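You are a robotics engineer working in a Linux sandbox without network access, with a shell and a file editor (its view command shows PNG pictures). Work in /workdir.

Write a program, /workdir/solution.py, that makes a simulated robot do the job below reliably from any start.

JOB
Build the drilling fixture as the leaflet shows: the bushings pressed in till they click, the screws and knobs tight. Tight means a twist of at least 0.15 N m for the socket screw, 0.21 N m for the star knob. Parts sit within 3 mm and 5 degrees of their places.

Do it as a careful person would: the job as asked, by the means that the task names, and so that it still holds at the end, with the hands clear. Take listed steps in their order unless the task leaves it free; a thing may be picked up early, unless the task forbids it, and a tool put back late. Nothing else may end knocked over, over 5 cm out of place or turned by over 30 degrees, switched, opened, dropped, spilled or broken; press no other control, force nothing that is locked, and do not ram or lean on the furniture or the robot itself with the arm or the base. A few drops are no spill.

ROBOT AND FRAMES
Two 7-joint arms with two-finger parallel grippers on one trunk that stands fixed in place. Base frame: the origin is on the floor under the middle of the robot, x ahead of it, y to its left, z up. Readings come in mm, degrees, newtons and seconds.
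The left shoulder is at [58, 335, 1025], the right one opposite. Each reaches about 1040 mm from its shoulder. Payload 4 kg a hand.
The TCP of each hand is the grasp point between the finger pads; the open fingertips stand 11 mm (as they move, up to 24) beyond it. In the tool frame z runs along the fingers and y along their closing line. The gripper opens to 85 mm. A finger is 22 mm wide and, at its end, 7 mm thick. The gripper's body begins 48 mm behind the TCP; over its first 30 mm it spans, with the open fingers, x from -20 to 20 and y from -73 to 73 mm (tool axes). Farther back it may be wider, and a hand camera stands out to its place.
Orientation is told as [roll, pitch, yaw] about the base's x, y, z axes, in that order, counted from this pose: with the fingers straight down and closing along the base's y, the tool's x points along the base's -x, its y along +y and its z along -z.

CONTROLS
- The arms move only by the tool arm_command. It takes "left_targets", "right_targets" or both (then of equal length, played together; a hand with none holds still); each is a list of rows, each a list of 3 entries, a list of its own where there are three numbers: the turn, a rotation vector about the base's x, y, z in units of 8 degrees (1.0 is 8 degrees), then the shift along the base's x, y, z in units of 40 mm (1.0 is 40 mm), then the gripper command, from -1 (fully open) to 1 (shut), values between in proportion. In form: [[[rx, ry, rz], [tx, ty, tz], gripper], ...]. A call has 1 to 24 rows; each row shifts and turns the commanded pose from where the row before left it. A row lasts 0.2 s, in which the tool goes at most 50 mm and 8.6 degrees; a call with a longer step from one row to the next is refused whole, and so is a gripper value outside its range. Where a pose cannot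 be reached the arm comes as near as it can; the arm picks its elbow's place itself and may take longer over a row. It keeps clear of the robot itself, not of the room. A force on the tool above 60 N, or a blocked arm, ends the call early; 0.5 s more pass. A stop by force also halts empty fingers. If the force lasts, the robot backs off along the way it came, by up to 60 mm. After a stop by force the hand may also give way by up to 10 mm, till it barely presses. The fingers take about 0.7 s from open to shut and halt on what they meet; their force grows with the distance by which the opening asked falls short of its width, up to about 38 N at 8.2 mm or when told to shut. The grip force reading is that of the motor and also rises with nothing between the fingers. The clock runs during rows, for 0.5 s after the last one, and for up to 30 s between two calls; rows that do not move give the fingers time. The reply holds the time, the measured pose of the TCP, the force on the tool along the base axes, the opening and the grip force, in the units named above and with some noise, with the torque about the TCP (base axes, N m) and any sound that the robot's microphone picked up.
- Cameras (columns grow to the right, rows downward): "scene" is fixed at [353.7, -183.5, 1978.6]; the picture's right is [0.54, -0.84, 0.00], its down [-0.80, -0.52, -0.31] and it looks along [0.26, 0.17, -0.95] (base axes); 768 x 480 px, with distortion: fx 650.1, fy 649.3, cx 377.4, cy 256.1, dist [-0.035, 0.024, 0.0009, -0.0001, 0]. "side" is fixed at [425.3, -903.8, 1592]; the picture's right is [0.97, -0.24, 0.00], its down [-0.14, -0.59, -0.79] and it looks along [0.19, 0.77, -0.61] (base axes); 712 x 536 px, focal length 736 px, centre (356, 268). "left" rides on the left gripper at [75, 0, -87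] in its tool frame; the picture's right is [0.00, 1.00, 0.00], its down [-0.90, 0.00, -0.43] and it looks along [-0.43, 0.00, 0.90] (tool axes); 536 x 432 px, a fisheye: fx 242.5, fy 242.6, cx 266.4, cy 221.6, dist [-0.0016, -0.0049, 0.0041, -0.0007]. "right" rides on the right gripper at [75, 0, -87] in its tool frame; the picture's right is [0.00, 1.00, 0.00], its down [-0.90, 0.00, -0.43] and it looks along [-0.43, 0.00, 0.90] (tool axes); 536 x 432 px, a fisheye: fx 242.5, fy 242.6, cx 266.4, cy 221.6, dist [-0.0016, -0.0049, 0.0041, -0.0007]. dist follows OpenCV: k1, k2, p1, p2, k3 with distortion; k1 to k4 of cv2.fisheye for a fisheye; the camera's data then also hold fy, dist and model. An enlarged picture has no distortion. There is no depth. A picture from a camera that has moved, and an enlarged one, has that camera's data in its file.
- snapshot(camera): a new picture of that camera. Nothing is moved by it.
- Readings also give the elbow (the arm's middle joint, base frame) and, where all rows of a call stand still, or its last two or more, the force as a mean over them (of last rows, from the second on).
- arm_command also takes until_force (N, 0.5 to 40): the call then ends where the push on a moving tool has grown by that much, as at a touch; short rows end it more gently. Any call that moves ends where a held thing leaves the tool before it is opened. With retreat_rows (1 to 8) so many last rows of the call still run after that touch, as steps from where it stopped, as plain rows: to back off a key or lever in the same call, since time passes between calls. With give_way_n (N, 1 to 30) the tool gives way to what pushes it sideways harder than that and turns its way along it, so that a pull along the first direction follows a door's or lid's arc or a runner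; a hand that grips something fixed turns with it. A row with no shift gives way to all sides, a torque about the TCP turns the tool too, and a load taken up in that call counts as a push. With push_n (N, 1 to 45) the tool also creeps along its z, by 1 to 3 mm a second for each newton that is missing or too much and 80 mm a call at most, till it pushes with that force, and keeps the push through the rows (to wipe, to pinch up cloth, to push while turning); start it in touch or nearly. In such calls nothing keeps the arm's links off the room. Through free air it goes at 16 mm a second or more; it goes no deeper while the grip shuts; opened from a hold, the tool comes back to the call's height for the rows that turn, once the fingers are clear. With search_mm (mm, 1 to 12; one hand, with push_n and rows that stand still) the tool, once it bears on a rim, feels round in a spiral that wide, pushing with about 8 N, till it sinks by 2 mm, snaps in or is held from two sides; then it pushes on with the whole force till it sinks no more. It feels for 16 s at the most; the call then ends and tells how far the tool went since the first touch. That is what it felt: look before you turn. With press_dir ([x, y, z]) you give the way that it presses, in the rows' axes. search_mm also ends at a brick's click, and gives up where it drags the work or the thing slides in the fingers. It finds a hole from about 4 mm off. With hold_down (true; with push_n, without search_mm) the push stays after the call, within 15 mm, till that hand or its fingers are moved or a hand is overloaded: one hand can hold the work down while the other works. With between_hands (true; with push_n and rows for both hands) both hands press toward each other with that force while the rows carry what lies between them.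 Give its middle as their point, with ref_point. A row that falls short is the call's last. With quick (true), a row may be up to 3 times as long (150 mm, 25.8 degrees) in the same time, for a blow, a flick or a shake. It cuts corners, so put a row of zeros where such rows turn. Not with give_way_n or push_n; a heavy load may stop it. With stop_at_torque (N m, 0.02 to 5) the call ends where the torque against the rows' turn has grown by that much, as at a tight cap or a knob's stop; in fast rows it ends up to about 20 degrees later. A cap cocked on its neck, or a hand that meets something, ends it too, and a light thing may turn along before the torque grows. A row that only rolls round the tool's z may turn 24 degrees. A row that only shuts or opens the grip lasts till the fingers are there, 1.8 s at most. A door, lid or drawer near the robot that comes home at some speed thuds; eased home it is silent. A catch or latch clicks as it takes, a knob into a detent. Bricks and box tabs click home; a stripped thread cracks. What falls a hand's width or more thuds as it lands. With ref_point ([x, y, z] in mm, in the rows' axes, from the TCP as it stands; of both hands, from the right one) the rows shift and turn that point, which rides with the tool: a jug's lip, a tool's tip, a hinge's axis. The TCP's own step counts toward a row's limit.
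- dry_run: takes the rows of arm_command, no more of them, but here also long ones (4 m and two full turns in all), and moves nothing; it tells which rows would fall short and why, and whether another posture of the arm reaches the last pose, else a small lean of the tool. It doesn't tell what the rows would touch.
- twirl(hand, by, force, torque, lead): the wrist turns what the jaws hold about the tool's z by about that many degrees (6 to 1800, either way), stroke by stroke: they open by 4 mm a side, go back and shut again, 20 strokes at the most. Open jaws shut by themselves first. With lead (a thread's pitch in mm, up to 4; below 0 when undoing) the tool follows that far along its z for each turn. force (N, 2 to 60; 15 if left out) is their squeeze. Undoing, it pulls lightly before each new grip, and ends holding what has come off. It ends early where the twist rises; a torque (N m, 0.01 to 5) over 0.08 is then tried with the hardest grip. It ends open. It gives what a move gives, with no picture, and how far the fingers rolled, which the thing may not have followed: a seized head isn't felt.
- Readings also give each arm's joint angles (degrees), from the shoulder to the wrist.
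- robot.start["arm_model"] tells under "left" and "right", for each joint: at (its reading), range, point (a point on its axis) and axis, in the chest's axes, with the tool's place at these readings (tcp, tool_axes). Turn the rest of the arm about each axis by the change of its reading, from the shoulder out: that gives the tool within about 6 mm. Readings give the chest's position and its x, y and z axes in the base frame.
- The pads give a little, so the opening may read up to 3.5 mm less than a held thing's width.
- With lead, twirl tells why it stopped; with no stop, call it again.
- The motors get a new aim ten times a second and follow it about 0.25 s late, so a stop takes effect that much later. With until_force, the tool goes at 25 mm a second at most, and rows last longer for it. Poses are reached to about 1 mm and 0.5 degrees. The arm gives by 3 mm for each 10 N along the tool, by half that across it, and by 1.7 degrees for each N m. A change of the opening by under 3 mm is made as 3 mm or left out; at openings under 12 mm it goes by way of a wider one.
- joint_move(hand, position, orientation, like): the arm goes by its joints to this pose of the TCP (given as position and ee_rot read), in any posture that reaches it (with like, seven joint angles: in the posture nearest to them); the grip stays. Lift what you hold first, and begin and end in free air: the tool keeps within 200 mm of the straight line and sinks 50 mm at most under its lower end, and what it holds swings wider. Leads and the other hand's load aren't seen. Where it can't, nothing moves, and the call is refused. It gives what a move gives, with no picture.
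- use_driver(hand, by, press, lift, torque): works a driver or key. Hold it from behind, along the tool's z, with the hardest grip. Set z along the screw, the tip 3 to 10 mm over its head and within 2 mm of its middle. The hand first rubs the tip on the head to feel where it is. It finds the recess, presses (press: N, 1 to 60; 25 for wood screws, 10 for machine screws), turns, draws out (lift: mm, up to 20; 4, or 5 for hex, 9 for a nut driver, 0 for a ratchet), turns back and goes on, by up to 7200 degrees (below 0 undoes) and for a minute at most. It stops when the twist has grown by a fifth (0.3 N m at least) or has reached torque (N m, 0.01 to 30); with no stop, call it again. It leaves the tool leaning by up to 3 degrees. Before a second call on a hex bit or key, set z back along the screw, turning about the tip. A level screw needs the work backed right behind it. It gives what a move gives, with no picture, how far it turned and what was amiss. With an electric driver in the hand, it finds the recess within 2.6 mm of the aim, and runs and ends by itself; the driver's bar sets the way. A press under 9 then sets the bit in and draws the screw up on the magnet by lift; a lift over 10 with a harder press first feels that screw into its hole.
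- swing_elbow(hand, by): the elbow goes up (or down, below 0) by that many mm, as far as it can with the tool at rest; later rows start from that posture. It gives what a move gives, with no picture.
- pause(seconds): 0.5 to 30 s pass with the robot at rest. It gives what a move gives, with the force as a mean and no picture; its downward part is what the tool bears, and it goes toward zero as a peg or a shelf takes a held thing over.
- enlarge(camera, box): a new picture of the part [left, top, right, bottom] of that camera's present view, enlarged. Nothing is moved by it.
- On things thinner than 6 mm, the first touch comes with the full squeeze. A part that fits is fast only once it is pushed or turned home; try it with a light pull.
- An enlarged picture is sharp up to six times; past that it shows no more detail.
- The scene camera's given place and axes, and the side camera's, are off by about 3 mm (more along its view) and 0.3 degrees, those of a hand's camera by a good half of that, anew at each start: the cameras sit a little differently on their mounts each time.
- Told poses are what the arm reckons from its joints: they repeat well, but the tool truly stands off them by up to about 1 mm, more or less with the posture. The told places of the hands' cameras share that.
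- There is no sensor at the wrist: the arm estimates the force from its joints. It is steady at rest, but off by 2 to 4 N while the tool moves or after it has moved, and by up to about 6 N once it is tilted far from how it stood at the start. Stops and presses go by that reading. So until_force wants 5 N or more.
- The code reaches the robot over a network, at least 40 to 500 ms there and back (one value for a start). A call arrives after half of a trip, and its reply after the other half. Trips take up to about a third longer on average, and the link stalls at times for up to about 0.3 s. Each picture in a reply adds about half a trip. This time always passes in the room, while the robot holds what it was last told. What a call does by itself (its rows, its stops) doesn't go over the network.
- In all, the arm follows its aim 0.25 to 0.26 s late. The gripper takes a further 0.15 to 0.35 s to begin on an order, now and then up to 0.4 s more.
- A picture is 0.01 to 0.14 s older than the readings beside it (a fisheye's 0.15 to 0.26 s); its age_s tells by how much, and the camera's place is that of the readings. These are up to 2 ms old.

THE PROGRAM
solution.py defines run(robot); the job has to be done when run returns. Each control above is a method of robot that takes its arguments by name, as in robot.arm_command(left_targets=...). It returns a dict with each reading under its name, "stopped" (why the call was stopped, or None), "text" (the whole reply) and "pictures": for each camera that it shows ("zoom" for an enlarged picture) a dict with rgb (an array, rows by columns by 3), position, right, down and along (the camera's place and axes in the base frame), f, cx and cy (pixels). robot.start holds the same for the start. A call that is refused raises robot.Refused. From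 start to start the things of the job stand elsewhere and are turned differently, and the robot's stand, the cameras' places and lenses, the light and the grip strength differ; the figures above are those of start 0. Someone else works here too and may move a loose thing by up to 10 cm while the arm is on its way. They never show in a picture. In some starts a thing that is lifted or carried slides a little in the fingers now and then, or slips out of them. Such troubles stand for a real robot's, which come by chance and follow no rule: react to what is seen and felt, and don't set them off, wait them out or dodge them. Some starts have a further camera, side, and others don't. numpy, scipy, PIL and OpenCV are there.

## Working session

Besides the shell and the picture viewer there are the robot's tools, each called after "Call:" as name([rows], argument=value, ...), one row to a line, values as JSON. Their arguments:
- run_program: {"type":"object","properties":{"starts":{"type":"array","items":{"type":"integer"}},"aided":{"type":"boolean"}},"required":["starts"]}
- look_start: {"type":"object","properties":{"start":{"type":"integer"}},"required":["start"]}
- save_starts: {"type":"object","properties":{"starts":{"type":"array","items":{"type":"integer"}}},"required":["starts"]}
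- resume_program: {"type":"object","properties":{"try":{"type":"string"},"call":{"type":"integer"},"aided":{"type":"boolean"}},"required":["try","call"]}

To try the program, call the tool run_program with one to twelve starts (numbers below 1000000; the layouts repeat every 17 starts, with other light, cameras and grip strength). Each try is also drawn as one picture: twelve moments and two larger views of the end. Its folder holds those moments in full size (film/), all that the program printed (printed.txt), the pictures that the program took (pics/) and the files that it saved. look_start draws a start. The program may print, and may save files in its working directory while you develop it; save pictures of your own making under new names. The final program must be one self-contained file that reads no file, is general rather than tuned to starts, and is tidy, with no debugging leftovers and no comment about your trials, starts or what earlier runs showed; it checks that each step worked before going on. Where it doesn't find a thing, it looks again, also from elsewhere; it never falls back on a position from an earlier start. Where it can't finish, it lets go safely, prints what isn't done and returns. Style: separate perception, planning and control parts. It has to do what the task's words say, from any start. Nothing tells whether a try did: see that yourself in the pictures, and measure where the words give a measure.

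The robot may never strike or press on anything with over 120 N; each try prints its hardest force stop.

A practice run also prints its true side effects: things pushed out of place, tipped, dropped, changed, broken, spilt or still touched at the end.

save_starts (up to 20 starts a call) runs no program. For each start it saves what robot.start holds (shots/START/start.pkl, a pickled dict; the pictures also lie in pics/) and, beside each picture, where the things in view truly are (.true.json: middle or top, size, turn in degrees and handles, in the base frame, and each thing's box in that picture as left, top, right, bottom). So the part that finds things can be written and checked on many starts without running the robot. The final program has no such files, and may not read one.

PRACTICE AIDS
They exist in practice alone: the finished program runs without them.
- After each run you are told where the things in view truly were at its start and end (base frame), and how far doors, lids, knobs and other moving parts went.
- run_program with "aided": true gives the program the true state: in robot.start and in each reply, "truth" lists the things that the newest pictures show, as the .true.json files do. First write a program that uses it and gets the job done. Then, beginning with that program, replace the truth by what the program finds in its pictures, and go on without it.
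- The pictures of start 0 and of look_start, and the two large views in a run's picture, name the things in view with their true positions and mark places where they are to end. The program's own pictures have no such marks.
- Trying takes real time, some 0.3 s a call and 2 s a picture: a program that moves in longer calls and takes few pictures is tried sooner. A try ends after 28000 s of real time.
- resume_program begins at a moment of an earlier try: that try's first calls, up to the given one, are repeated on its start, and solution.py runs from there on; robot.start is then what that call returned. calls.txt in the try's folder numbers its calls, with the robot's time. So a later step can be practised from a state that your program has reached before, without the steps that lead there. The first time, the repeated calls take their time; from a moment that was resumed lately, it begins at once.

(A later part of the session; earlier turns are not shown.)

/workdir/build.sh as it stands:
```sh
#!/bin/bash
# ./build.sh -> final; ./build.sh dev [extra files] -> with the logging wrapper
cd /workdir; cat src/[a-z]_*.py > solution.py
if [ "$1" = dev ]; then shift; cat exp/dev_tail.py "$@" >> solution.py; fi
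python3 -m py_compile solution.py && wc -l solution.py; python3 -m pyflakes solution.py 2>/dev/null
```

```bash
cd /workdir; cat src/d_planning.py
```

```text
# ======================================================================================
# Planning: reach, room, grasps, routes and viewpoints
# ======================================================================================

FINGERS_DOWN = np.diag([-1.0, 1.0, -1.0])
CAMERA_IN_TOOL = np.array([75, 0, -87.5])
HOVER = 45      # height over a grasp from which the hand goes straight down


class Arm:
    """Kinematics of one arm with its elbow held up. Poses may come stacked."""
    UPPER, FORE, HAND, REACH = 421.0, 314.4, 309.5, 724.0

    def __init__(self, name, chest):
        self.name = name
        self.side = 1 if name == "left" else -1
        self.shoulder = np.asarray(chest) + (60, 330 * self.side, 0)
        self.rest = self.aimed(self.shoulder + (260, 270 * self.side, 55), -UP, 0)

    def wrist(self, poses):
        return poses[..., :3, 3] - self.HAND * poses[..., :3, 2]

    def elbow(self, poses, outward=0.27):
        reach = self.wrist(poses) - self.shoulder
        span = np.minimum(np.linalg.norm(reach, axis=-1, keepdims=True), self.REACH + 10)
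        ahead = unit(reach)
        up = unit(UP - ahead * ahead[..., 2:])
        along = (self.UPPER ** 2 - self.FORE ** 2 + span ** 2) / (2 * span)
        out = np.sqrt(np.maximum(self.UPPER ** 2 - along ** 2, 1))
        return self.shoulder + along * ahead + out * unit(up + outward * self.side * np.cross(up, ahead))

    def joints(self, poses):
        elbow, z, s = self.elbow(poses), poses[..., :3, 2], self.side
        upper, fore = unit(elbow - self.shoulder), unit(self.wrist(poses) - elbow)
        second, fourth, sixth = unit(np.cross(UP, upper)), unit(np.cross(upper, fore)), unit(np.cross(fore, z))
        return np.stack([-s * np.degrees(np.arctan2(upper[..., 1], upper[..., 0])), angle_between(UP, upper),
                         s * signed_angle(second, fourth, upper), angle_between(upper, fore),
                         s * signed_angle(fourth, sixth, fore), angle_between(fore, z),
                         s * signed_angle(sixth, -poses[..., :3, 1], z)], axis=-1)

    def untwisted(self, position, z):
        """The tool's x at which the last joint is about in the middle of its range."""
        outward = unit((position - self.HAND * z - self.shoulder) * (1, 1, 0))
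        return outward - (z - UP) * np.sum(outward * z, axis=-1, keepdims=True) / np.maximum(1 - z[..., 2:], 1e-6)

    def twist(self, poses):
        z = poses[..., :3, 2]
        return signed_angle(self.untwisted(poses[..., :3, 3], z), poses[..., :3, 0], z)

    def aimed(self, position, z, twist):
        x = turn(z * twist) @ self.untwisted(position, z)
        return pose_of(position, np.c_[x, np.cross(z, x), z])

    def strain(self, poses, lift=0):
        """How awkward poses are, also when raised by lift; inf where the arm cannot take them."""
        wrist = self.wrist(poses) - self.shoulder
        span = np.maximum(np.linalg.norm(wrist, axis=-1), np.linalg.norm(wrist + lift * UP, axis=-1))
        lean, twist = angle_between(poses[..., :3, 2], -UP), np.abs(self.twist(poses))
        joints = np.abs(self.joints(poses))
        droop = joints[..., 5] * np.cos(np.radians(joints[..., 4]))     # near 0 the wrist may flip over
        inward = -self.side * wrist[..., 1]
        possible = ((span < self.REACH) & (wrist[..., 0] > 190) & (inward < 480) & (lean < 62) & (twist < 140)
                    & (droop > 8) & (joints[..., 5] < 108) & (joints[..., 6] < 155) & (joints[..., 3] < 135))
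        cost = ((lean / 45) ** 2 + (twist / 150) ** 2 + ramp(span, 690, 750) + 1.5 * ramp(inward, 280, 480)
                + ramp(droop, 25, 0) + ramp(joints[..., 5], 90, 120) + ramp(joints[..., 6], 115, 165))
        return np.where(possible, cost, np.inf)

    def within_reach(self, pose):
        """The pose, leaned toward the shoulder as far as the arm needs it."""
        for _ in range(40):
            toward = self.shoulder - self.wrist(pose)
            if length(toward) <= self.REACH + 2:
                break
            pose = turned(pose, turn(0.7 * unit(np.cross(toward, pose[:3, 2]))))
        return pose

    def skeleton(self, pose, elbow=None):
        """Points along the arm, all of which lies within some 55 mm of them; an unknown elbow may swing out."""
        wrist = self.wrist(pose)
        elbows = [self.elbow(pose, outward) for outward in (0, 1.2)] if elbow is None else [elbow]
        links = [np.linspace(end, elbow, 8) for elbow in elbows for end in (self.shoulder, wrist)]
        hand = apply(pose, [(0, 0, -30), (0, 25, -60), (0, -25, -60), (55, 0, -100)])
        return np.concatenate([*links, np.linspace(wrist, hand[0], 7), hand])


@lru_cache(maxsize=None)
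def feelers(gap):
    """Points all over the hand, and the extra room that each wants."""
    solids = gripper(gap).shape.solids
    rules = [(2.5, 0)] * 2 + [(4, 0.5)] * 2 + [(8, 3)] * 2 + [(14, 9)] * (len(solids) - 6)
    clouds = [solid.skin(spacing) for solid, (spacing, _) in zip(solids, rules)]
    return np.concatenate(clouds), np.repeat([extra for _, extra in rules], [len(c) for c in clouds])


def room(points, world, extra=0.0, enough=30.0):
    """The least distance of points from the things of the world, up to a distance that is enough."""
    extra = np.broadcast_to(extra, len(points))
    least = enough
    for thing in world.things:
        shape, margin = thing.kind.shape, max(least, 0) + extra.max()
        near = ((points - thing.middle) ** 2).sum(axis=1) < (shape.radius + margin) ** 2
        local, wanted = apply(inverse(thing.pose), points[near]), extra[near]
        for solid in shape.solids if len(local) else ():
            close = np.flatnonzero(local[:, 2] < solid.bounds[1][2] + margin)
            close = close[((local[close] > solid.bounds[0] - margin)
                           & (local[close] < solid.bounds[1] + margin)).all(axis=1)]
            if len(close):
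                least = min(least, (solid.distance(local[close]) - wanted[close]).min())
    return least


def hand_room(pose, gap, world, enough=30.0, caution=1.0):
    points, extra = feelers(round(gap))
    return room(apply(pose, points), world, caution * extra, enough)


def arm_room(arm, pose, other):
    """The room between an arm and the skeleton of the other one."""
    return np.linalg.norm(arm.skeleton(pose)[:, None] - other, axis=2).min() - 125


def plan_route(arm, start, goal, gap, load, world, other):
    """A path up, across and down that goes no higher than need be, or None; load is points in the tool frame."""
    wanted = 12.0 if len(load) else 25.0

    def room_at(pose):
        around_load = room(apply(pose, load), world, 0, wanted) if len(load) else wanted
        return min(hand_room(pose, gap, world, wanted), around_load, arm_room(arm, pose, other))

    def leg(a, b):
        twists = arm.twist(a), arm.twist(b)
        bend = turn_vector(swing(a[:3, 2], b[:3, 2]))
        count = int(max(pose_gap(a, b)[0] / 24, (length(bend) + abs(twists[1] - twists[0])) / 7)) + 1
        poses = [arm.within_reach(arm.aimed(a[:3, 3] + t * (b - a)[:3, 3], turn(t * bend) @ a[:3, 2],
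                                            np.interp(t, (0, 1), twists)))
                 for t in np.arange(1, count) / count]
        return [pose for p, q in zip([a] + poses, poses + [b]) for pose in line(p, q, 45, 8.3)]

    needed = min(room_at(start), room_at(goal)) - 1
    best, most = None, -np.inf
    for rise in (None, 0, 15, 30, 50, 75, 100, 130, 170, 220):
        corners = [start, goal]
        if rise is not None:
            top = max(start[2, 3], goal[2, 3]) + rise
            corners[1:1] = [arm.within_reach(shifted(p, (top - p[2, 3]) * UP)) for p in corners if p[2, 3] < top - 1]
        path = [pose for a, b in zip(corners, corners[1:]) for pose in leg(a, b) + [b]][:-1]
        if arm.joints(np.array(path))[:, 5].max() > 113:
            continue
        least = min(room_at(pose) for pose in path)
        if least >= needed:
            return path
        if least > most:
            best, most = path, least
    return best if most > min(4, needed - 4) else None


def bearing(azimuth, slope):
    """The direction that lies so many degrees off the vertical, toward an azimuth."""
    return turn(azimuth * UP) @ turn(slope * EY) @ UP


def viewpoints(arm, start, target, radius, dislike, world, other, screens=(), twists=range(-120, 121, 30)):
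    """Distinct tool poses from which the hand camera sees a ball around a target, the best first.

    dislike(direction) is the cost of looking from that direction; screens may hide the target."""
    directions = [bearing(azimuth, slope) for slope in (15, 30, 45, 60, 70) for azimuth in range(0, 360, 20)]
    sights = [unit((-0.2, aside, 1)) for aside in ((0, 0.5, -0.5) if radius < 60 else (0,))]
    poses, costs = [], []
    for direction in sorted(directions, key=dislike)[:45]:
        starts = target + 12 * direction + np.r_[np.eye(3), -np.eye(3)] * 4
        hidden = np.isfinite(World(screens).cast(starts, starts + 190 * direction)[0]).mean()
        for twist, sight in itertools.product(twists, sights):
            rotation = arm.aimed(target, -UP, twist)[:3, :3]
            rotation = swing(rotation @ sight, -direction) @ rotation
            for further in (0, 50, 110):
                eye = target + (175 + 0.8 * radius + further) * direction
                poses.append(pose_of(eye - rotation @ CAMERA_IN_TOOL, rotation))
                costs.append(dislike(direction) + 6 * hidden + further / 100 + 0.3 * abs(sight[1]))
    poses = np.array(poses)
    costs = costs + 0.4 * arm.strain(poses) + np.abs(arm.twist(poses) - arm.twist(start)) / 250
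    offered = []
    for margin, count in ((70, 250), (25, len(poses))):
        for pose in poses[np.argsort(costs)[:min(count, np.isfinite(costs).sum())]]:
            if (all(length(arm.wrist(pose) - wrist) > 90 for wrist in offered)
                    and arm_room(arm, pose, other) > margin and hand_room(pose, 85, world) > 25):
                offered.append(arm.wrist(pose))
                yield pose


@dataclass(eq=False)
class Grasp:
    tool: np.ndarray        # the tool's pose in the part's frame
    width: float
    opening: float
    cost: float
    exact: bool = True      # whether the part can be fitted from this grasp
    caution: float = 1.0    # the share of the hand's usual extra room that is kept


@lru_cache(maxsize=None)
def grasps_of(kind):
    """The grasps in which the pads lie square to a part; the hand may lean about their closing line."""
    across, _, height = kind.shape.size

    def grasp(point, rotation, width, aside, depth, cost):
        rotation = rotation @ FINGERS_DOWN
        tool = pose_of(point - rotation @ (aside, 0, tip_reach(width) - depth), rotation)
        return Grasp(tool, width, width + 9, cost)

    leans = range(-170, 181, 10)
    if kind in BARS:
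        from_above = [(0, across, depth) for depth in (4, 2, 0, -2)]
        from_aside = [(roll, height, depth - across / 2) for roll in (90, -90) for depth in (12, 8)]
        return [grasp((0, along, height / 2), turn(roll * EY) @ turn(lean * EX) @ turn(side * UP), width, 0, depth,
                      (along / 45) ** 2 + abs(depth - 4) / 5 + abs(lean) / 60)
                for lean in range(-40, 41, 10) for side in (90, -90)
                for along in (0, 20, -20, 45, -45) for roll, width, depth in from_above + from_aside]
    if kind is KNOB:
        return [grasp(18 * UP, turn(spin * UP) @ turn(lean * EY), width, 0, depth, cost + abs(depth - 7) / 5)
                for lean in leans for spin, width, cost in ((0, 31.1, 0), (30, 36, 1)) for depth in (7, 4)]
    head = kind.shape.solids[0].bounds[1][2] / 2 * UP
    return [grasp(head, turn(lean * EY), across, aside, depth, (aside / 12) ** 2 + ((5.5 - depth) / 4) ** 2)
            for lean in leans for aside in (0, 4, -4, 7, -7) for depth in (5.2, 3.8, 2.8, 1.5)]


def rough_grasps(kind, pose, arms, clearance):
    """Pinches of a part askew, which serve only to get it out of an awkward spot; the best come first.

    The fingertips stay by a clearance above the part's lowest point."""
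    middle = apply(pose, kind.shape.middle)
    surface = kind.shape.points if kind.small else kind.shape.solids[0].skin(2.5)
    points = apply(pose, surface[np.abs(surface[:, 1]) < 36]) - middle
    heading = np.degrees(np.arctan2(pose[1, 1], pose[0, 1]))
    yaws = np.arange(0, 360, 6) if kind.small else (heading, heading + 180)
    tools = np.array([pose_of(middle, turn(yaw * UP) @ turn(roll * EX) @ turn(lean * EY) @ FINGERS_DOWN)
                      for yaw in yaws for roll in range(-24, 25, 8 if kind.small else 3)
                      for lean in range(-48, 49, 8)])
    if kind in BARS:
        tools = tools[np.abs(tools[:, :3, 1] @ pose[:3, :3]).max(axis=1) > 0.945]
    strains = np.min([arm.strain(tools, HOVER) for arm in arms], axis=0)
    asides = np.arange(-21, 21.1, 1.5)
    found = []
    for rotation, strain in zip(tools[np.isfinite(strains), :3, :3], strains[np.isfinite(strains)]):
        local, up = points @ rotation, rotation[2]

        def extent(among, y=local[:, 1]):
            return np.where(among, y, 99).min(axis=1), np.where(among, y, -99).max(axis=1)

        beside = np.abs(local[:, 0] - asides[:, None]) - 11
        low, high = extent(beside < 2.5 + 4 * abs(up[0]))
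        centres, openings = (low + high) / 2, high - low + 5
        depths = (points[:, 2].min() + clearance - asides * up[0] - centres * up[1]
                  + 11 * abs(up[0]) + (openings / 2 + 7) * abs(up[1])) / up[2]
        off_pad = np.maximum(beside, local[:, 2] - depths[:, None])
        low, high = extent(off_pad < 0)
        touches = [(off_pad < 0) & (np.abs(local[:, 1] - y[:, None]) < 0.3) for y in (low, high)]
        first, second = (touch @ local / np.maximum(touch.sum(axis=1, keepdims=True), 1) for touch in touches)
        slants = angle_between(second - first, EY)
        wedge = np.ptp(extent(off_pad < 1.5), axis=0) - (high - low)
        margin = np.minimum(np.abs(high - low - np.ptp(extent(off_pad < -1.5), axis=0)), 2)
        costs = (1 + (slants / 18) ** 2 + wedge + 0.7 * margin + (asides / 20) ** 2) * (0.8 + (high - low) / 60)
        for i in np.flatnonzero((high - low > 7) & (slants < 28) & (wedge < 1.1)):
            width = high[i] - low[i]
            tool = pose_of(middle + rotation @ (asides[i], centres[i], depths[i] - tip_reach(width)), rotation)
            found.append((costs[i] + strain, Grasp(inverse(pose) @ tool, width, openings[i], costs[i], False)))
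    return sorted(found, key=lambda entry: entry[0])


def crowding(tool, grasp, world):
    """The cost of what stands around the fingers in a grasp and on the way down to it."""
    if any(hand_room(tool, gap, world, 1, grasp.caution) < 0.7 for gap in (grasp.opening, grasp.width)):
        return np.inf
    around = min(hand_room(shifted(tool, lift * UP), grasp.opening, world, 5, grasp.caution) for lift in (4, 25, HOVER))
    return np.inf if around < 0.7 else 2.5 * float(ramp(around, 4.5, 0.7)) ** 2


def roomy_rough_grasps(thing, world, arms, count=12):
    """The best rough grasps that have room; failing those, higher ones and ones with little room to spare."""
    kept = []
    for clearance, caution in ((1, 1), (3, 1), (1.5, 0.15), (3.5, 0.15)):
        for cost, grasp in rough_grasps(thing.kind, thing.pose, arms, clearance)[:12000]:
            if len(kept) == count and cost > kept[-1][0]:
                break
            grasp.caution = caution
            cost += crowding(thing.pose @ grasp.tool, grasp, world)
            if np.isfinite(cost):
                kept = sorted(kept + [(cost, grasp)], key=lambda entry: entry[0])[:count]
        if len(kept) > 2:
            break
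    return [grasp for _, grasp in kept]


class Station:
    """A pose of a part, and the ways in which each arm can have each grasp on the part there."""

    def __init__(self, kind, pose, grasps, world, fitting=False, tried=()):
        self.grasps, self.world, self.fitting, self.tried = grasps, world, fitting, tried
        step = 15 if kind.symmetry == 0 or (fitting and kind.small) else kind.symmetry
        self.likes = np.array([pose @ pose_of(rotation=turn(spin * UP)) for spin in range(0, 360, step)])
        self.floor = apply(pose, kind.shape.corners)[:, 2].min()
        self.tables, self.known = {}, {}

    def strains(self, arm):
        """The arm's strain for each grasp and each of the part's like poses; what was tried in vain costs more."""
        if arm not in self.tables:
            tools = self.likes @ np.array([grasp.tool for grasp in self.grasps])[:, None]
            lowest = tools[..., 2, 3] + 23 * tools[..., 2, 2] - 11 * np.abs(tools[..., 2, :2]).sum(axis=-1)
            usable = (tools[..., 2, 2] < -0.5) & (lowest > self.floor - 3)
            usable &= np.array([[grasp.exact or not self.fitting] for grasp in self.grasps])
            tools = tools[usable]
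            repeats = sum((np.linalg.norm((tools - tool)[:, :3], axis=1) < (0.3, 0.3, 0.3, 40)).all(axis=1)
                          for tool in self.tried)
            self.tables[arm] = np.full(usable.shape, np.inf)
            self.tables[arm][usable] = arm.strain(tools, HOVER) + 2 * np.abs(tools[:, 2, 1]) + 0.6 * repeats
        return self.tables[arm]

    def access(self, arm, index):
        """The cost and the tool pose of the best way to have a grasp here."""
        if (arm, index) not in self.known:
            grasp, strains = self.grasps[index], self.strains(arm)[index]
            best = np.inf, None
            for like in np.argsort(strains)[:10]:
                if strains[like] >= best[0] - 0.2:
                    break
                tool = self.likes[like] @ grasp.tool
                best = min(best, (strains[like] + crowding(tool, grasp, self.world), tool), key=lambda way: way[0])
            self.known[arm, index] = best
        return self.known[arm, index]


@dataclass
class Transfer:
    """One pick and one put."""
    cost: float = np.inf
    arm: Arm = None
    grasp: Grasp = None
    pick: np.ndarray = None
    put: np.ndarray = None
    fitting: bool = False


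def transfer_bounds(arm, source, target):
    return (source.strains(arm).min(axis=1) + target.strains(arm).min(axis=1)
            + [grasp.cost for grasp in source.grasps])


def best_transfer(arms, source, target, limit=np.inf):
    options = sorted((bound, index, arm.name, arm) for arm in arms
                     for index, bound in enumerate(transfer_bounds(arm, source, target)) if bound < limit)
    best = Transfer()
    for bound, index, _, arm in options:
        if bound >= best.cost:
            break
        first, second = (target, source) if target.fitting else (source, target)
        if np.isfinite(first.access(arm, index)[0]):
            cost = source.grasps[index].cost + first.access(arm, index)[0] + second.access(arm, index)[0]
            if cost < best.cost:
                best = Transfer(cost, arm, source.grasps[index], source.access(arm, index)[1],
                                target.access(arm, index)[1], target.fitting)
    return best


def resting_places(kind, world, arms):
    """Poses in which a part could be laid down, a few handy spots for each way of lying.

    Small parts go on the board; long ones also on its two rests or on the bench beside it."""

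    def grid(x, y, z, step=10):
        axes = np.arange(x[0], x[1] + 1, step), np.arange(y[0], y[1] + 1, step), z
        return apply(world.the(BOARD).pose, np.stack(np.meshgrid(*axes), axis=-1).reshape(-1, 3))

    ground = grid((-280, 280), (-460, 620), 0, 6)
    heights = world.height_under(ground)
    keel = np.outer([0] if kind.small else np.linspace(-112, 112, 17), EY)
    areas = [grid((-125, 125), (-305, 305), 0), grid((-20, 20), (190, 250), 7), grid((-100, 130), (390, 470), -9)]
    for spots in areas[:1] if kind.small else areas:
        taken = cKDTree(ground[heights > spots[0, 2] + 2, :2])
        far = np.array([np.linalg.norm((spots - arm.shoulder)[:, :2], axis=1) for arm in arms])
        costs = np.abs(np.r_[far, far.max(axis=0, keepdims=True)] - 600)
        for tilt, yaw in itertools.product(kind.tilts, (90, 270) if spots is areas[1] else range(0, 360, 30)):
            if tilt % 180 == 0 and yaw >= max(kind.symmetry, 1):
                continue
            rotation = turn(yaw * UP) @ turn(tilt * EX)
            spare = taken.query((spots[:, None] + keel @ rotation.T)[..., :2])[0].min(axis=1) - (44 if kind.small else 33)
            free = np.flatnonzero(spare > 0)
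            for spot in {free[(cost - 2 * np.minimum(spare, 20))[free].argmin()] for cost in costs if len(free)}:
                yield world.settle(kind, pose_of(spots[spot] - rotation @ kind.shape.middle, rotation))


def release_poses(thing, rest):
    """Poses in which to let go of a part that is to come to a rest; a bar on its side is tipped past its balance."""
    poses = [rest]
    if thing.kind in BARS and thing.pose[2, 2] < 0.8:
        edge = thing.kind.shape.size[0] / 2 * EX
        poses += [turned(rest, turn(side * 40 * rest[:3, 1]), apply(rest, side * edge)) for side in (1, -1)]
    return [shifted(pose, 2 * UP) for pose in poses]


def plan_transfer(thing, seat, world, arms, keep_free=(), tried=()):
    """The next transfer toward a seat: straight there, or to a place from which that goes better.

    Without a seat the part is only moved off the things in keep_free. tried holds tool poses to be shunned."""
    kind, world = thing.kind, world.without(thing)
    crowded = World(world.things + list(keep_free))
    if kind.symmetry == 0 and abs(thing.pose[2, 2]) < 0.95:
        level = unit(np.cross(UP, thing.pose[:3, 2]))
        thing.pose = pose_of(thing.pose[:3, 3], np.c_[level, np.cross(thing.pose[:3, 2], level), thing.pose[:3, 2]])
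    grasps = grasps_of(kind)
    source = Station(kind, thing.pose, grasps, world, tried=tried)
    goal = None if seat is None else Station(kind, seat, grasps, world, True, tried)
    best = Transfer() if seat is None else best_transfer(arms, source, goal)
    detour, least = 2.5, best.cost
    if least < detour + 1.5:
        return best
    lifts = grasps + roomy_rough_grasps(thing, world, arms)
    source = Station(kind, thing.pose, lifts, world, tried=tried)

    def bound(a, b):
        return 0 if b is None else min(transfer_bounds(arm, a, b).min() for arm in arms)

    stops = []
    for pose in resting_places(kind, crowded, arms):
        departure = Station(kind, pose, grasps, crowded)
        dead_end = 20 - 5 * pose[2, 2] + (3 - 3 * pose[1, 1]) * (kind.symmetry == 360)
        for arrival in (Station(kind, release, lifts, crowded) for release in release_poses(thing, pose)):
            stops.append((bound(source, arrival) + min(bound(departure, goal), dead_end), arrival, departure, dead_end))
    for rank, (estimate, arrival, departure, dead_end) in enumerate(sorted(stops, key=lambda stop: stop[0])):
        if detour + estimate >= least or (rank > 12 and least < 16):
            break
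        first = best_transfer(arms, source, arrival, least - detour)
        if detour + first.cost < least:
            onward = 0 if goal is None else min(best_transfer(arms, departure, goal).cost, dead_end)
            if detour + first.cost + onward < least:
                best, least = first, detour + first.cost + onward
    return best


def plan_put_aside(arm, thing, grasp, origin, world):
    """The tool pose at which a held part can be laid on free board or back at its origin, or None."""
    world = world.without(thing)
    for drop in (2, 7, 14):
        stations = [Station(thing.kind, shifted(pose, drop * UP), [grasp], world)
                    for pose in [origin, *resting_places(thing.kind, world, [arm])]]
        cost, tool = min((s.access(arm, 0) for s in stations), key=lambda way: way[0], default=(np.inf, None))
        if np.isfinite(cost):
            return tool
    return None


def upright_like(pose, seat, kind):
    """The pose in a seat that takes the least turning of a part."""
    if kind.small:
        return pose_of(seat[:3, 3], swing(pose[:3, 2], seat[:3, 2]) @ pose[:3, :3])
    likes = [seat @ pose_of(rotation=turn(spin * UP)) for spin in range(0, 360, kind.symmetry)]
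    return min(likes, key=lambda like: pose_gap(like, pose)[1])


def plan_work_place(world, arms):
    """The nearest pose of the base at which an upright hand reaches every seat with ease."""
    base, board = world.the(BASE).pose, World([world.the(BOARD)])
    plate = BASE.shape.points[BASE.shape.owner == 0] * (1, 1, 0) + 5 * UP

    def cost(shift):
        pose = shifted(base, shift)
        span = max(min(length((seat.pose(pose)[:3, 3] - arm.shoulder)[:2]) for arm in arms) for seat in SEATS)
        overhang = max(-135 - apply(inverse(board.things[0].pose), pose[:3, 3])[0], 0)
        cramped = 4 - room(apply(pose, plate), board, 0, 4)
        return length(shift) + abs(shift[1]) + 10 * max(span - 692, 0) + 300 * (cramped + overhang)

    return shifted(base, min(((x, y, 0) for x in range(0, -200, -5) for y in range(-30, 31, 10)), key=cost))


def free_run(points, way, world, farthest):
    """How far some points of a lying part can be slid one way."""
    return next((far for far in range(8, farthest, 4) if room(points + 3 * UP + far * way, world) < -1), farthest)


def useful_pushes(thing, world):
    """(Point, shift) of pushes that may bring a part to where the fingers get at it, the most promising first.

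    A bar is pushed across, at its middle or else at an end; failing that along, so that an end comes free."""
    others, points = world.without(thing), apply(thing.pose, thing.kind.shape.points)
    if thing.kind.small:
        pushes = [(0 * UP, way, 52, 24) for way in sorted(np.c_[circle(12), np.zeros(12)], key=lambda way: way[0])]
    else:
        across = sorted((unit(np.cross(thing.pose[:3, 1], side * UP)) for side in (1, -1)), key=lambda way: way[0])
        along = sorted((np.cross(way, UP) for way in across), key=lambda way: way[0] - free_run(points, way, others, 90))
        ends = [side * (thing.kind.shape.size[1] / 2 - 9) * thing.pose[:3, 1] for side in (1, -1)]
        pushes = ([(0 * UP, way, 124 if way[0] < -0.3 else 48, 24) for way in across]
                  + [(end, way, 60, 16) for way in across for end in ends] + [(0 * UP, way, 76, 8) for way in along])
    for offset, way, farthest, spare in pushes:
        run = free_run(points[(points - thing.middle) @ offset >= 0], way, others, farthest) - spare
        if run > 4 + 0.1 * length(offset) and apply(inverse(world.the(BOARD).pose), thing.middle + run * way)[0] > -165:
            yield thing.middle + offset, run * way


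def plan_push(thing, point, shift, world, arms):
    """The arm and the first and last pose of shut fingers that push a thing in line with a point, or None."""
    way, others, tips = unit(shift), world.without(thing), feelers(0)[0][feelers(0)[0][:, 2] > 0]
    floor = point[2] - min(thing.kind.shape.size[2], np.ptp(apply(thing.pose, thing.kind.shape.corners)[:, 2])) / 2
    heading = np.degrees(np.arctan2(way[1], way[0]))
    leans = [UP] + [bearing(heading + aside, slope) for aside in range(0, 360, 15) for slope in range(5, 56, 5)]
    options = np.array([pose_of(point + tip_reach(0) * lean, swing(UP, lean) @ turn((heading + yaw) * UP) @ FINGERS_DOWN)
                        for lean in leans for yaw in range(0, 360, 90)])
    strains = np.array([arm.strain(options, HOVER) for arm in arms]) + np.abs(options[:, :3, 2] @ np.cross(UP, way))
    for _, which, index in sorted((strains[a, i], a, i) for a, i in np.argwhere(np.isfinite(strains))):
        start = shifted(options[index], (floor + 3.5 - apply(options[index], tips)[:, 2].min()) * UP)
        while (spare := hand_room(start, 0, World([thing]), 5)) < 4.5:
            start = shifted(start, (spare - 5) * way)
        path = np.array([start] + line(start, shifted(start, shift + 5 * way), 8))
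        rooms = (hand_room(shifted(pose, lift * UP), 0, others, 3, 0.15) for pose in path for lift in (0, 25, HOVER))
        if np.isfinite(arms[which].strain(path, HOVER)).all() and all(spare > 1.5 for spare in rooms):
            return arms[which], path[0], path[-1]
    return None


def plan_slide(bridge, change, world, arms):
    """The grasp on the mounted bridge by which the base is moved."""
    grasps, around = grasps_of(BRIDGE), world.without(bridge)
    return best_transfer(arms, Station(BRIDGE, bridge.pose, grasps, around),
                         Station(BRIDGE, change @ bridge.pose, grasps, World([world.the(BOARD)])))
```

```bash
cd /workdir; cat src/e_control.py; cat exp/drops2.py; cat exp/dev_tail.py
```

```text
# ======================================================================================
# Control: the hands and the cameras
# ======================================================================================


class Setback(Exception):
    """A step did not come out as it should."""


class Rig:
    """The robot's controls, its latest readings and the count of clicks that it has heard."""

    def __init__(self, robot):
        self.robot, self.readings, self.clicks = robot, robot.start, 0
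        self.at_rest = True
        self.hands = [Hand(self, Arm(name, robot.start["chest position"])) for name in ("left", "right")]
        self.arms = [hand.arm for hand in self.hands]
        self.overhead = Camera(self, "scene")

    def do(self, control, **arguments):
        try:
            reply = getattr(self.robot, control)(**arguments)
        except self.robot.Refused as refusal:
            raise Setback(f"{control} was refused: {refusal}") from None
        if "left_position" in reply:
            self.readings, self.at_rest = reply, control == "pause"
        self.clicks += any(sound in str(reply.get("heard")) for sound in ("snap", "click"))
        return reply

    def come_to_rest(self):
        if not self.at_rest:
            self.do("pause", seconds=0.6)

    def hand_of(self, arm):
        return self.hands[self.arms.index(arm)]


class Camera:
    def __init__(self, rig, name, hand=None):
        self.rig, self.name, self.hand = rig, name, hand
        self.lens = rig.robot.start["pictures"][name]
        self.size = np.array(self.lens["rgb"].shape[1::-1])
        self.mount = self.told_pose(self.lens) if hand is None else inverse(hand.pose) @ self.told_pose(self.lens)
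        self.error = np.eye(4)

    @staticmethod
    def told_pose(picture):
        axes = np.c_[picture["right"], picture["down"], picture["along"]]
        return pose_of(picture["position"], Rotation.from_matrix(axes).as_matrix())

    @property
    def pose(self):
        return (self.mount if self.hand is None else self.hand.pose @ self.mount) @ self.error

    def frame(self, centre, radius):
        """The part of the camera's whole picture that holds a ball."""
        local = apply(inverse(self.pose), centre)
        rim = local + np.c_[circle(12) * radius, np.zeros(12)] @ swing(UP, unit(local)).T
        off_axis = np.radians(np.minimum(angle_between(rim, UP), 85))
        pixels = unit(rim[:, :2]) * self.lens["f"] * (np.tan(off_axis) if self.hand is None else off_axis)[:, None]
        pixels += self.lens["cx"], self.lens["cy"]
        middle, half = (pixels.max(axis=0) + pixels.min(axis=0)) / 2, np.clip(np.ptp(pixels, axis=0) / 2, 40, None)
        return np.clip([middle - half, middle + half], 0, self.size)

    def look(self, centre, radius):
        self.rig.come_to_rest()
        frame = self.frame(centre, radius)
        if np.ptp(frame, axis=0).min() < 30:
            raise Setback(f"the {self.name} camera cannot see that place")
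        picture = self.rig.do("enlarge", camera=self.name, box=frame.ravel().tolist())["pictures"]["zoom"]
        hands = [Thing(gripper(round(max(hand.gap, 0))), hand.pose) for hand in self.rig.hands]
        return View(picture, self.told_pose(picture) @ self.error, centre, hands)

    def look_at(self, thing, margin=14):
        return self.look(thing.middle, thing.kind.shape.radius + margin)


class Hand:
    def __init__(self, rig, arm):
        self.rig, self.arm, self.name = rig, arm, arm.name
        self.opening = min(self.gap, 85)
        self.load = self.grasp = self.origin = None
        self.camera = Camera(rig, arm.name, self)

    def reading(self, name):
        return np.array(self.rig.readings[f"{self.name}_{name}"], float)

    @property
    def pose(self):
        attitude = Rotation.from_euler("xyz", self.reading("ee_rot"), degrees=True)
        return pose_of(self.reading("position"), attitude.as_matrix() @ FINGERS_DOWN)

    @property
    def gap(self):
        return float(self.reading("finger_gap"))

    @property
    def partner(self):
        return next(hand for hand in self.rig.hands if hand is not self)

    @property
    def skeleton(self):
        return self.arm.skeleton(self.pose, self.reading("elbow"))

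    def rows(self, poses):
        squeeze = 1 - 2 * float(self.opening) / 85
        return {f"{self.name}_targets": [
            [(turn_vector(b[:3, :3] @ a[:3, :3].T) / 8).tolist(), ((b - a)[:3, 3] / 40).tolist(), squeeze]
            for a, b in zip([self.pose] + poses, poses)]}

    def follow(self, poses, **options):
        """Moves through poses, one a row, and tells why the move was cut short, if it was."""
        stopped = None
        while poses and not stopped:
            poses = line(self.pose, poses[0], 45, 8.5) + poses[1:]
            stopped = self.rig.do("arm_command", **self.rows(poses[:24]), **options)["stopped"]
            poses = poses[24:]
            if self.load is not None:
                self.load.pose = self.pose @ inverse(self.grasp.tool)
                if not self.holds_something():
                    raise Setback(f"the {self.load.kind.name} is not between the fingers")
        return stopped

    def holds_something(self):
        return self.opening == 0 and self.gap > 5

    def glide(self, goal, pace=20):
        stopped = self.follow(line(self.pose, goal, pace))
        stopped = stopped or next((note for note in self.rig.readings if "out of reach" in note), None)
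        if stopped:
            raise Setback(f"the {self.name} hand was stopped: {stopped}")

    def rise(self, height=HOVER):
        """Goes straight up, slowly at first."""
        start, low = self.pose, shifted(self.pose, min(height, 16) * UP)
        stopped = self.follow(line(start, low, 4) + line(low, self.arm.within_reach(shifted(start, height * UP)), 12))
        if stopped:
            raise Setback(f"the {self.name} hand was stopped: {stopped}")

    def creep(self, goal, pace=2.0, force=8):
        """Moves slowly, stops at a touch, and tells whether the way was free."""
        return not self.follow(line(self.pose, goal, pace), until_force=force)

    def trim(self, goal, point, tolerance=0.35):
        """Goes to a pose nearby, again and again until a point that rides with the tool is on its mark."""
        local = apply(inverse(goal), point)
        for attempt in range(10):
            miss = (apply(self.pose, local) - point) * (1, 1, 0.6)
            if np.linalg.norm(miss, axis=-1).max() < tolerance * (1 + attempt / 12):
                return
            self.glide(goal, 8)

    def set_opening(self, opening):
        self.opening = float(np.clip(opening, 0, 85))
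        if opening > 0:
            self.load = self.grasp = None
        self.follow([self.pose])

    def twirl(self, **arguments):
        """Turns what is between the fingers; tells how far they rolled and whether it has begun to resist."""
        reply = self.rig.do("twirl", hand=self.name, **arguments)
        if reply["stopped"] and not any(sign in reply["stopped"] for sign in ("twist", "turns too hard")):
            raise Setback(f"the turning was stopped: {reply['stopped']}")
        return reply["fingers rolled"], bool(reply["stopped"]) or reply["fingers rolled"] < 100 * reply["strokes"]

    def twist_borne(self, angle):
        """Grips, turns clockwise by a small angle and measures the twist that goes away on letting go."""
        opening, start = self.opening, self.pose
        self.set_opening(0)
        self.follow([turned(self.pose, turn(part * angle * start[:3, 2])) for part in (1 / 3, 2 / 3, 1)])
        holding = self.reading("torque")
        self.set_opening(opening)
        return float((self.reading("torque") - holding) @ start[:3, 2])

    def travel(self, goal, world):
        self.travel_to_any([goal], world)

    def travel_to_any(self, goals, world):
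        """Goes to the first of some poses to which there is a free route that the arm can follow."""
        if max(pose_gap(self.pose, goals[0])) < 2:
            return
        path = self.first_route(goals, world)
        if path is None:
            self.rise(130 - hand_room(self.pose, max(self.gap, 0), world.without(self.load), 130))
            self.mend_posture()
            path = self.first_route(goals, world)
        if path is None:
            raise Setback(f"the {self.name} hand has no free way")
        stopped = self.follow(path)
        if stopped or max(pose_gap(self.pose, path[-1])) > 6:
            raise Setback(f"the {self.name} hand did not arrive: {stopped}")

    def unwind(self):
        """Where it is unclear which way round the wrist is twisted, rolls it back toward the middle of its range."""
        if abs(self.arm.twist(self.pose)) > 160:
            roll = -40 * self.arm.side * np.sign(self.reading("joint angles")[6])
            self.glide(turned(self.pose, turn(roll * self.pose[:3, 2])))

    def first_route(self, goals, world):
        self.unwind()
        load = [] if self.load is None else apply(inverse(self.grasp.tool), self.load.kind.shape.points[::3])
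        for goal in goals:
            path = plan_route(self.arm, self.pose, goal, max(self.gap, 0), load, world.without(self.load),
                              self.partner.skeleton)
            if path is not None and not self.falls_short(path):
                return path
        return None

    def falls_short(self, path):
        marks = path[::-1][::len(path) // 24 + 1][::-1]
        return any("fall short" in note for note in self.rig.do("dry_run", **self.rows(marks)))

    def mend_posture(self):
        """Tries to bring the elbow back up while the tool stays where it is."""
        with suppress(Setback):
            self.rig.do("joint_move", hand=self.name, position=self.reading("position").tolist(),
                        orientation=self.reading("ee_rot").tolist(), like=self.arm.joints(self.pose).tolist())

    def retire(self, world):
        self.travel(self.arm.rest, world)
        if np.abs(self.reading("joint angles") - self.arm.joints(self.pose))[[1, 3, 4, 5, 6]].max() > 20:
            self.mend_posture()

    def go_to_see(self, target, radius, dislike, world, screens=(), **options):
        poses = list(itertools.islice(viewpoints(self.arm, self.pose, target, radius, dislike, world,
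                                                 self.partner.skeleton, screens, **options), 5))
        if not poses:
            raise Setback(f"the {self.name} hand finds no place to look from")
        self.travel_to_any(poses, world)



# ---- practice only: a short job with many drops of moving parts ----
_DR = {'rng': None, 'left': {BRIDGE: 3, FENCE: 4, KNOB: 1, RED: 1}, 'at': None, 'load': None}
_fo = Hand.follow
def _fo2(self, poses, **o):
    if _DR['rng'] is None: _DR['rng'] = np.random.default_rng(int(abs(self.rig.overhead.mount[:3, 3]).sum() * 10))
    k = None if self.load is None else self.load.kind
    if k is not None and self.origin is not _DR['load']:
        _DR['load'], _DR['at'] = self.origin, (16 + _DR['rng'].uniform(0, 260)) if k.small or self.origin[2, 2] > .8 else 1e9
    if _DR['left'].get(k) and not o and self.opening == 0:
        for i, (a, b) in enumerate(zip([self.pose] + poses, poses[:19])):
            _DR['at'] -= length((a - b)[:3, 3])
            if _DR['at'] < 0:
                _DR['left'][k] -= 1; _DR['at'] = 1e9
                rows = self.rows(line(self.pose, poses[0], 45, 8.5) + (poses + poses[-1:] * 4)[1:i + 4])
                for row in rows[self.name + '_targets'][max(i - 1, 0):]: row[2] = 1 - 2 * (self.gap + 5) / 85
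                self.rig.do('arm_command', **rows); self.rig.do('arm_command', **self.rows([self.pose]))
                print('INJECT', k.name, (b @ inverse(self.grasp.tool))[:3, 3].round())
                return _fo(self, [self.pose])
    return _fo(self, poses, **o)
Hand.follow = _fo2
def _build(self):
    self.lookout.get_bearings()
    self.complete(BRIDGE_SEAT)
    self.persist(self.draw_base_near, 6)
    for seat in (BUSHING_SEATS[0], FENCE_SEAT): self.complete(seat)
    self.persist(partial(self.mount, KNOB_SEATS[0], []), 7)
Job.build = _build
_sv = Lookout.survey
Lookout.survey = staticmethod(lambda ahead, camera: None if camera.hand is None and int(camera.mount[2, 3] * 10) % 3 == 0 else _sv(ahead, camera))


# ---- development wrapper (not part of the final program) ----
import builtins, pickle, time, traceback
np.set_printoptions(precision=2, suppress=True, linewidth=200)
_LOG = open('log.txt', 'w'); _REC = []; _ST = {'n': 0, 't': 0, 'depth': 0, 'truth': {}}
def log(*a): builtins.print('[%d %.0fs]' % (_ST['n'], _ST['t']), *a, file=_LOG, flush=True)
def print(*a): log('PRINT', *a); builtins.print('[%d]' % _ST['n'], str(' '.join(map(str, a)))[:160])
def _p(p): return '%s t%.1f y%.1f' % (p[:3, 3].round(1), angle_between(p[:3, 2], UP), np.degrees(np.arctan2(p[1, 0], p[0, 0])))
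_do = Rig.do
def _do2(self, control, **a):
    _ST['n'] += 1
    try: r = _do(self, control, **a)
    except Setback as e: _ST['n'] -= 1; log('  REFUSED', e); raise
    _ST['t'] = r.get('t', _ST['t'])
    h = a.get('hand') or ('left' if 'left_targets' in a else 'right')
    ex = {k: str(v)[:200] for k, v in r.items() if not k.startswith(('left_', 'right_', 'chest', 'left joints', 'right joints', 'stopped in')) and k not in ('text', 't', 'truth', 'pictures', 'stopped', 'arm_model')}
    if control == 'enlarge': _ST['truth'] = r.get('truth')
    elif control == 'pause': pass
    elif control == 'dry_run':
        if any('fall short' in k for k in r): log('  DRY', ex)
    else:
        o = {k: v for k, v in a.items() if 'targets' not in k and k not in ('hand', 'position', 'orientation', 'like')}
        log('   .', control[:5], h[0], len(a.get(h + '_targets', [])), o or '', r[h + '_position'], r[h + '_ee_rot'], 'F', r[h + '_contact_force'], 'T', r[h + '_torque'], 'g', r[h + '_finger_gap'], 'q', np.round(r[h + '_joint angles']).astype(int), ('STOP ' + str(r['stopped'])[:90]) if r['stopped'] else '', ex or '')
    return r
Rig.do = _do2
_vi = View.__init__
def _vi2(self, picture, camera, focus, hands=()):
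    _vi(self, picture, camera, focus, hands); self.n, self.focus, self.truth = _ST['n'], focus, _ST['truth']
    self.meta = {k: picture[k] for k in ('f', 'cx', 'cy')}
View.__init__ = _vi2
def _enc(x):
    if isinstance(x, View): return ('view', x.n, x.meta, x.camera.copy(), x.focus, _enc(x.hands), x.truth)
    if isinstance(x, Kind): return ('kind', x.name, round(2 * x.shape.solids[0].bounds[0][1]))
    if isinstance(x, Thing): return ('thing', _enc(x.kind), x.pose.copy(), x.built_in)
    if isinstance(x, World): return ('world', _enc(x.things))
    if isinstance(x, Arm): return ('arm', x.name)
    if isinstance(x, Transfer): return None
    if isinstance(x, (list, tuple)): return [_enc(e) for e in x]
    return x
def _wrap(name, show):
    f = globals()[name]
    def g(*a):
        e = _enc(a) if _ST['depth'] == 0 else None
        _ST['depth'] += 1; t = time.process_time()
        try: r = f(*a)
        finally: _ST['depth'] -= 1
        if _ST['depth'] == 0:
            _REC.append((name, _ST['n'], e, _enc(r))); s = show(a, r)
            if s: log('  #%d' % (len(_REC) - 1), name, s, '(%.1fs)' % (time.process_time() - t))
        return r
    globals()[name] = g
def _d(k, a, b): return 'd%s a%.1f' % (apply(b, k.shape.middle) - apply(a, k.shape.middle), pose_gap(a, b)[1])
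_wrap('fit', lambda a, r: a[0].name + ' ' + _p(r) + ' ' + _d(a[0], a[1], r))
_wrap('refit', lambda a, r: '%s %.2f %s %s' % (a[0].name, r[0], _p(r[1]), _d(a[0], a[1], r[1])))
_wrap('credit', lambda a, r: '%s %.2f' % (a[0].name, r))
_wrap('agreement', lambda a, r: '%s %.2f' % (a[0].name, r))
_wrap('find', lambda a, r: '%s %s %s' % (a[0].name, np.array([s for s, _ in r[:3]]), _p(r[0][1])) if r and r[0][0] > .35 else '')
_wrap('plan_transfer', lambda a, r: 'NONE' if r.arm is None else '%s %s c%.1f fit=%d exact=%d w%.1f/%.1f pick %s put %s' % (a[0].kind.name, r.arm.name, r.cost, r.fitting, r.grasp.exact, r.grasp.width, r.grasp.opening, _p(r.pick), _p(r.put)))
_wrap('plan_route', lambda a, r: 'NONE' if r is None else '')
_wrap('solve_mount', lambda a, r: '%s %s base %s' % (r[0][:3, 3], turn_vector(r[0][:3, :3]), _p(r[1])))
def _trace(cls, *names):
    for name in names:
        def g(self, *a, f=getattr(cls, name), name=name):
            log('>>', name, *[getattr(x, 'name', None) or x.kind.name for x in a if isinstance(x, (Seat, Thing, Hand, Kind))])
            r = f(self, *a)
            if name == 'seated': log('  SEATED', a[0].name, None if r is None else _p(r))
            return r
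        setattr(cls, name, g)
_trace(Job, 'mount', 'fetch', 'lay_down', 'insert', 'slide_base', 'press', 'tighten', 'let_go', 'push')
_tb = Hand.twist_borne
def _tb2(self, a): r = _tb(self, a); log('  TWIST %.2f' % r); return r
Hand.twist_borne = _tb2
_STATES = {}
_pe0 = Job.persist
def _pe1(self, step, *a):
    def step2():
        _STATES[_ST['n']] = dict(things=_enc(self.world.things), err=[c.error for c in (self.rig.overhead, *(h.camera for h in self.rig.hands))], opening=[h.opening for h in self.rig.hands],
            parts={SEATS.index(s): self.world.things.index(t) for s, t in self.parts.items()}, finished=[SEATS.index(s) for s in self.finished], home=self.base_home)
        pickle.dump(_STATES, open('states.pkl', 'wb')); log('STATE')
        return step()
    return _pe0(self, step2, *a)
Job.persist = _pe1
_trace(Lookout, 'calibrate', 'review', 'search', 'measure', 'confirm', 'measure_load', 'seated', 'inspect')
_run = run
def run(robot):
    t = time.time()
    try: _run(robot)
    except Exception: print('CRASH'); log(traceback.format_exc()); builtins.print(traceback.format_exc()[-700:])
    pickle.dump(_REC, open('rec.pkl', 'wb')); print('real %.0f cpu %.0f sim %.0f MB %d' % (time.time() - t, time.process_time(), _ST['t'], __import__('resource').getrusage(0).ru_maxrss / 1000))
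```

```bash
cd /workdir; bash build.sh; grep -c "INJECT\|_LOG" solution.py; cp solution.py /tmp/sol_021.py; rm -rf /tmp/src_021; cp -r src /tmp/src_021; df -h /workdir | tail -1
```

```text
2263 solution.py
0
/dev/vda        252G  7.6G   74G  10% /
```

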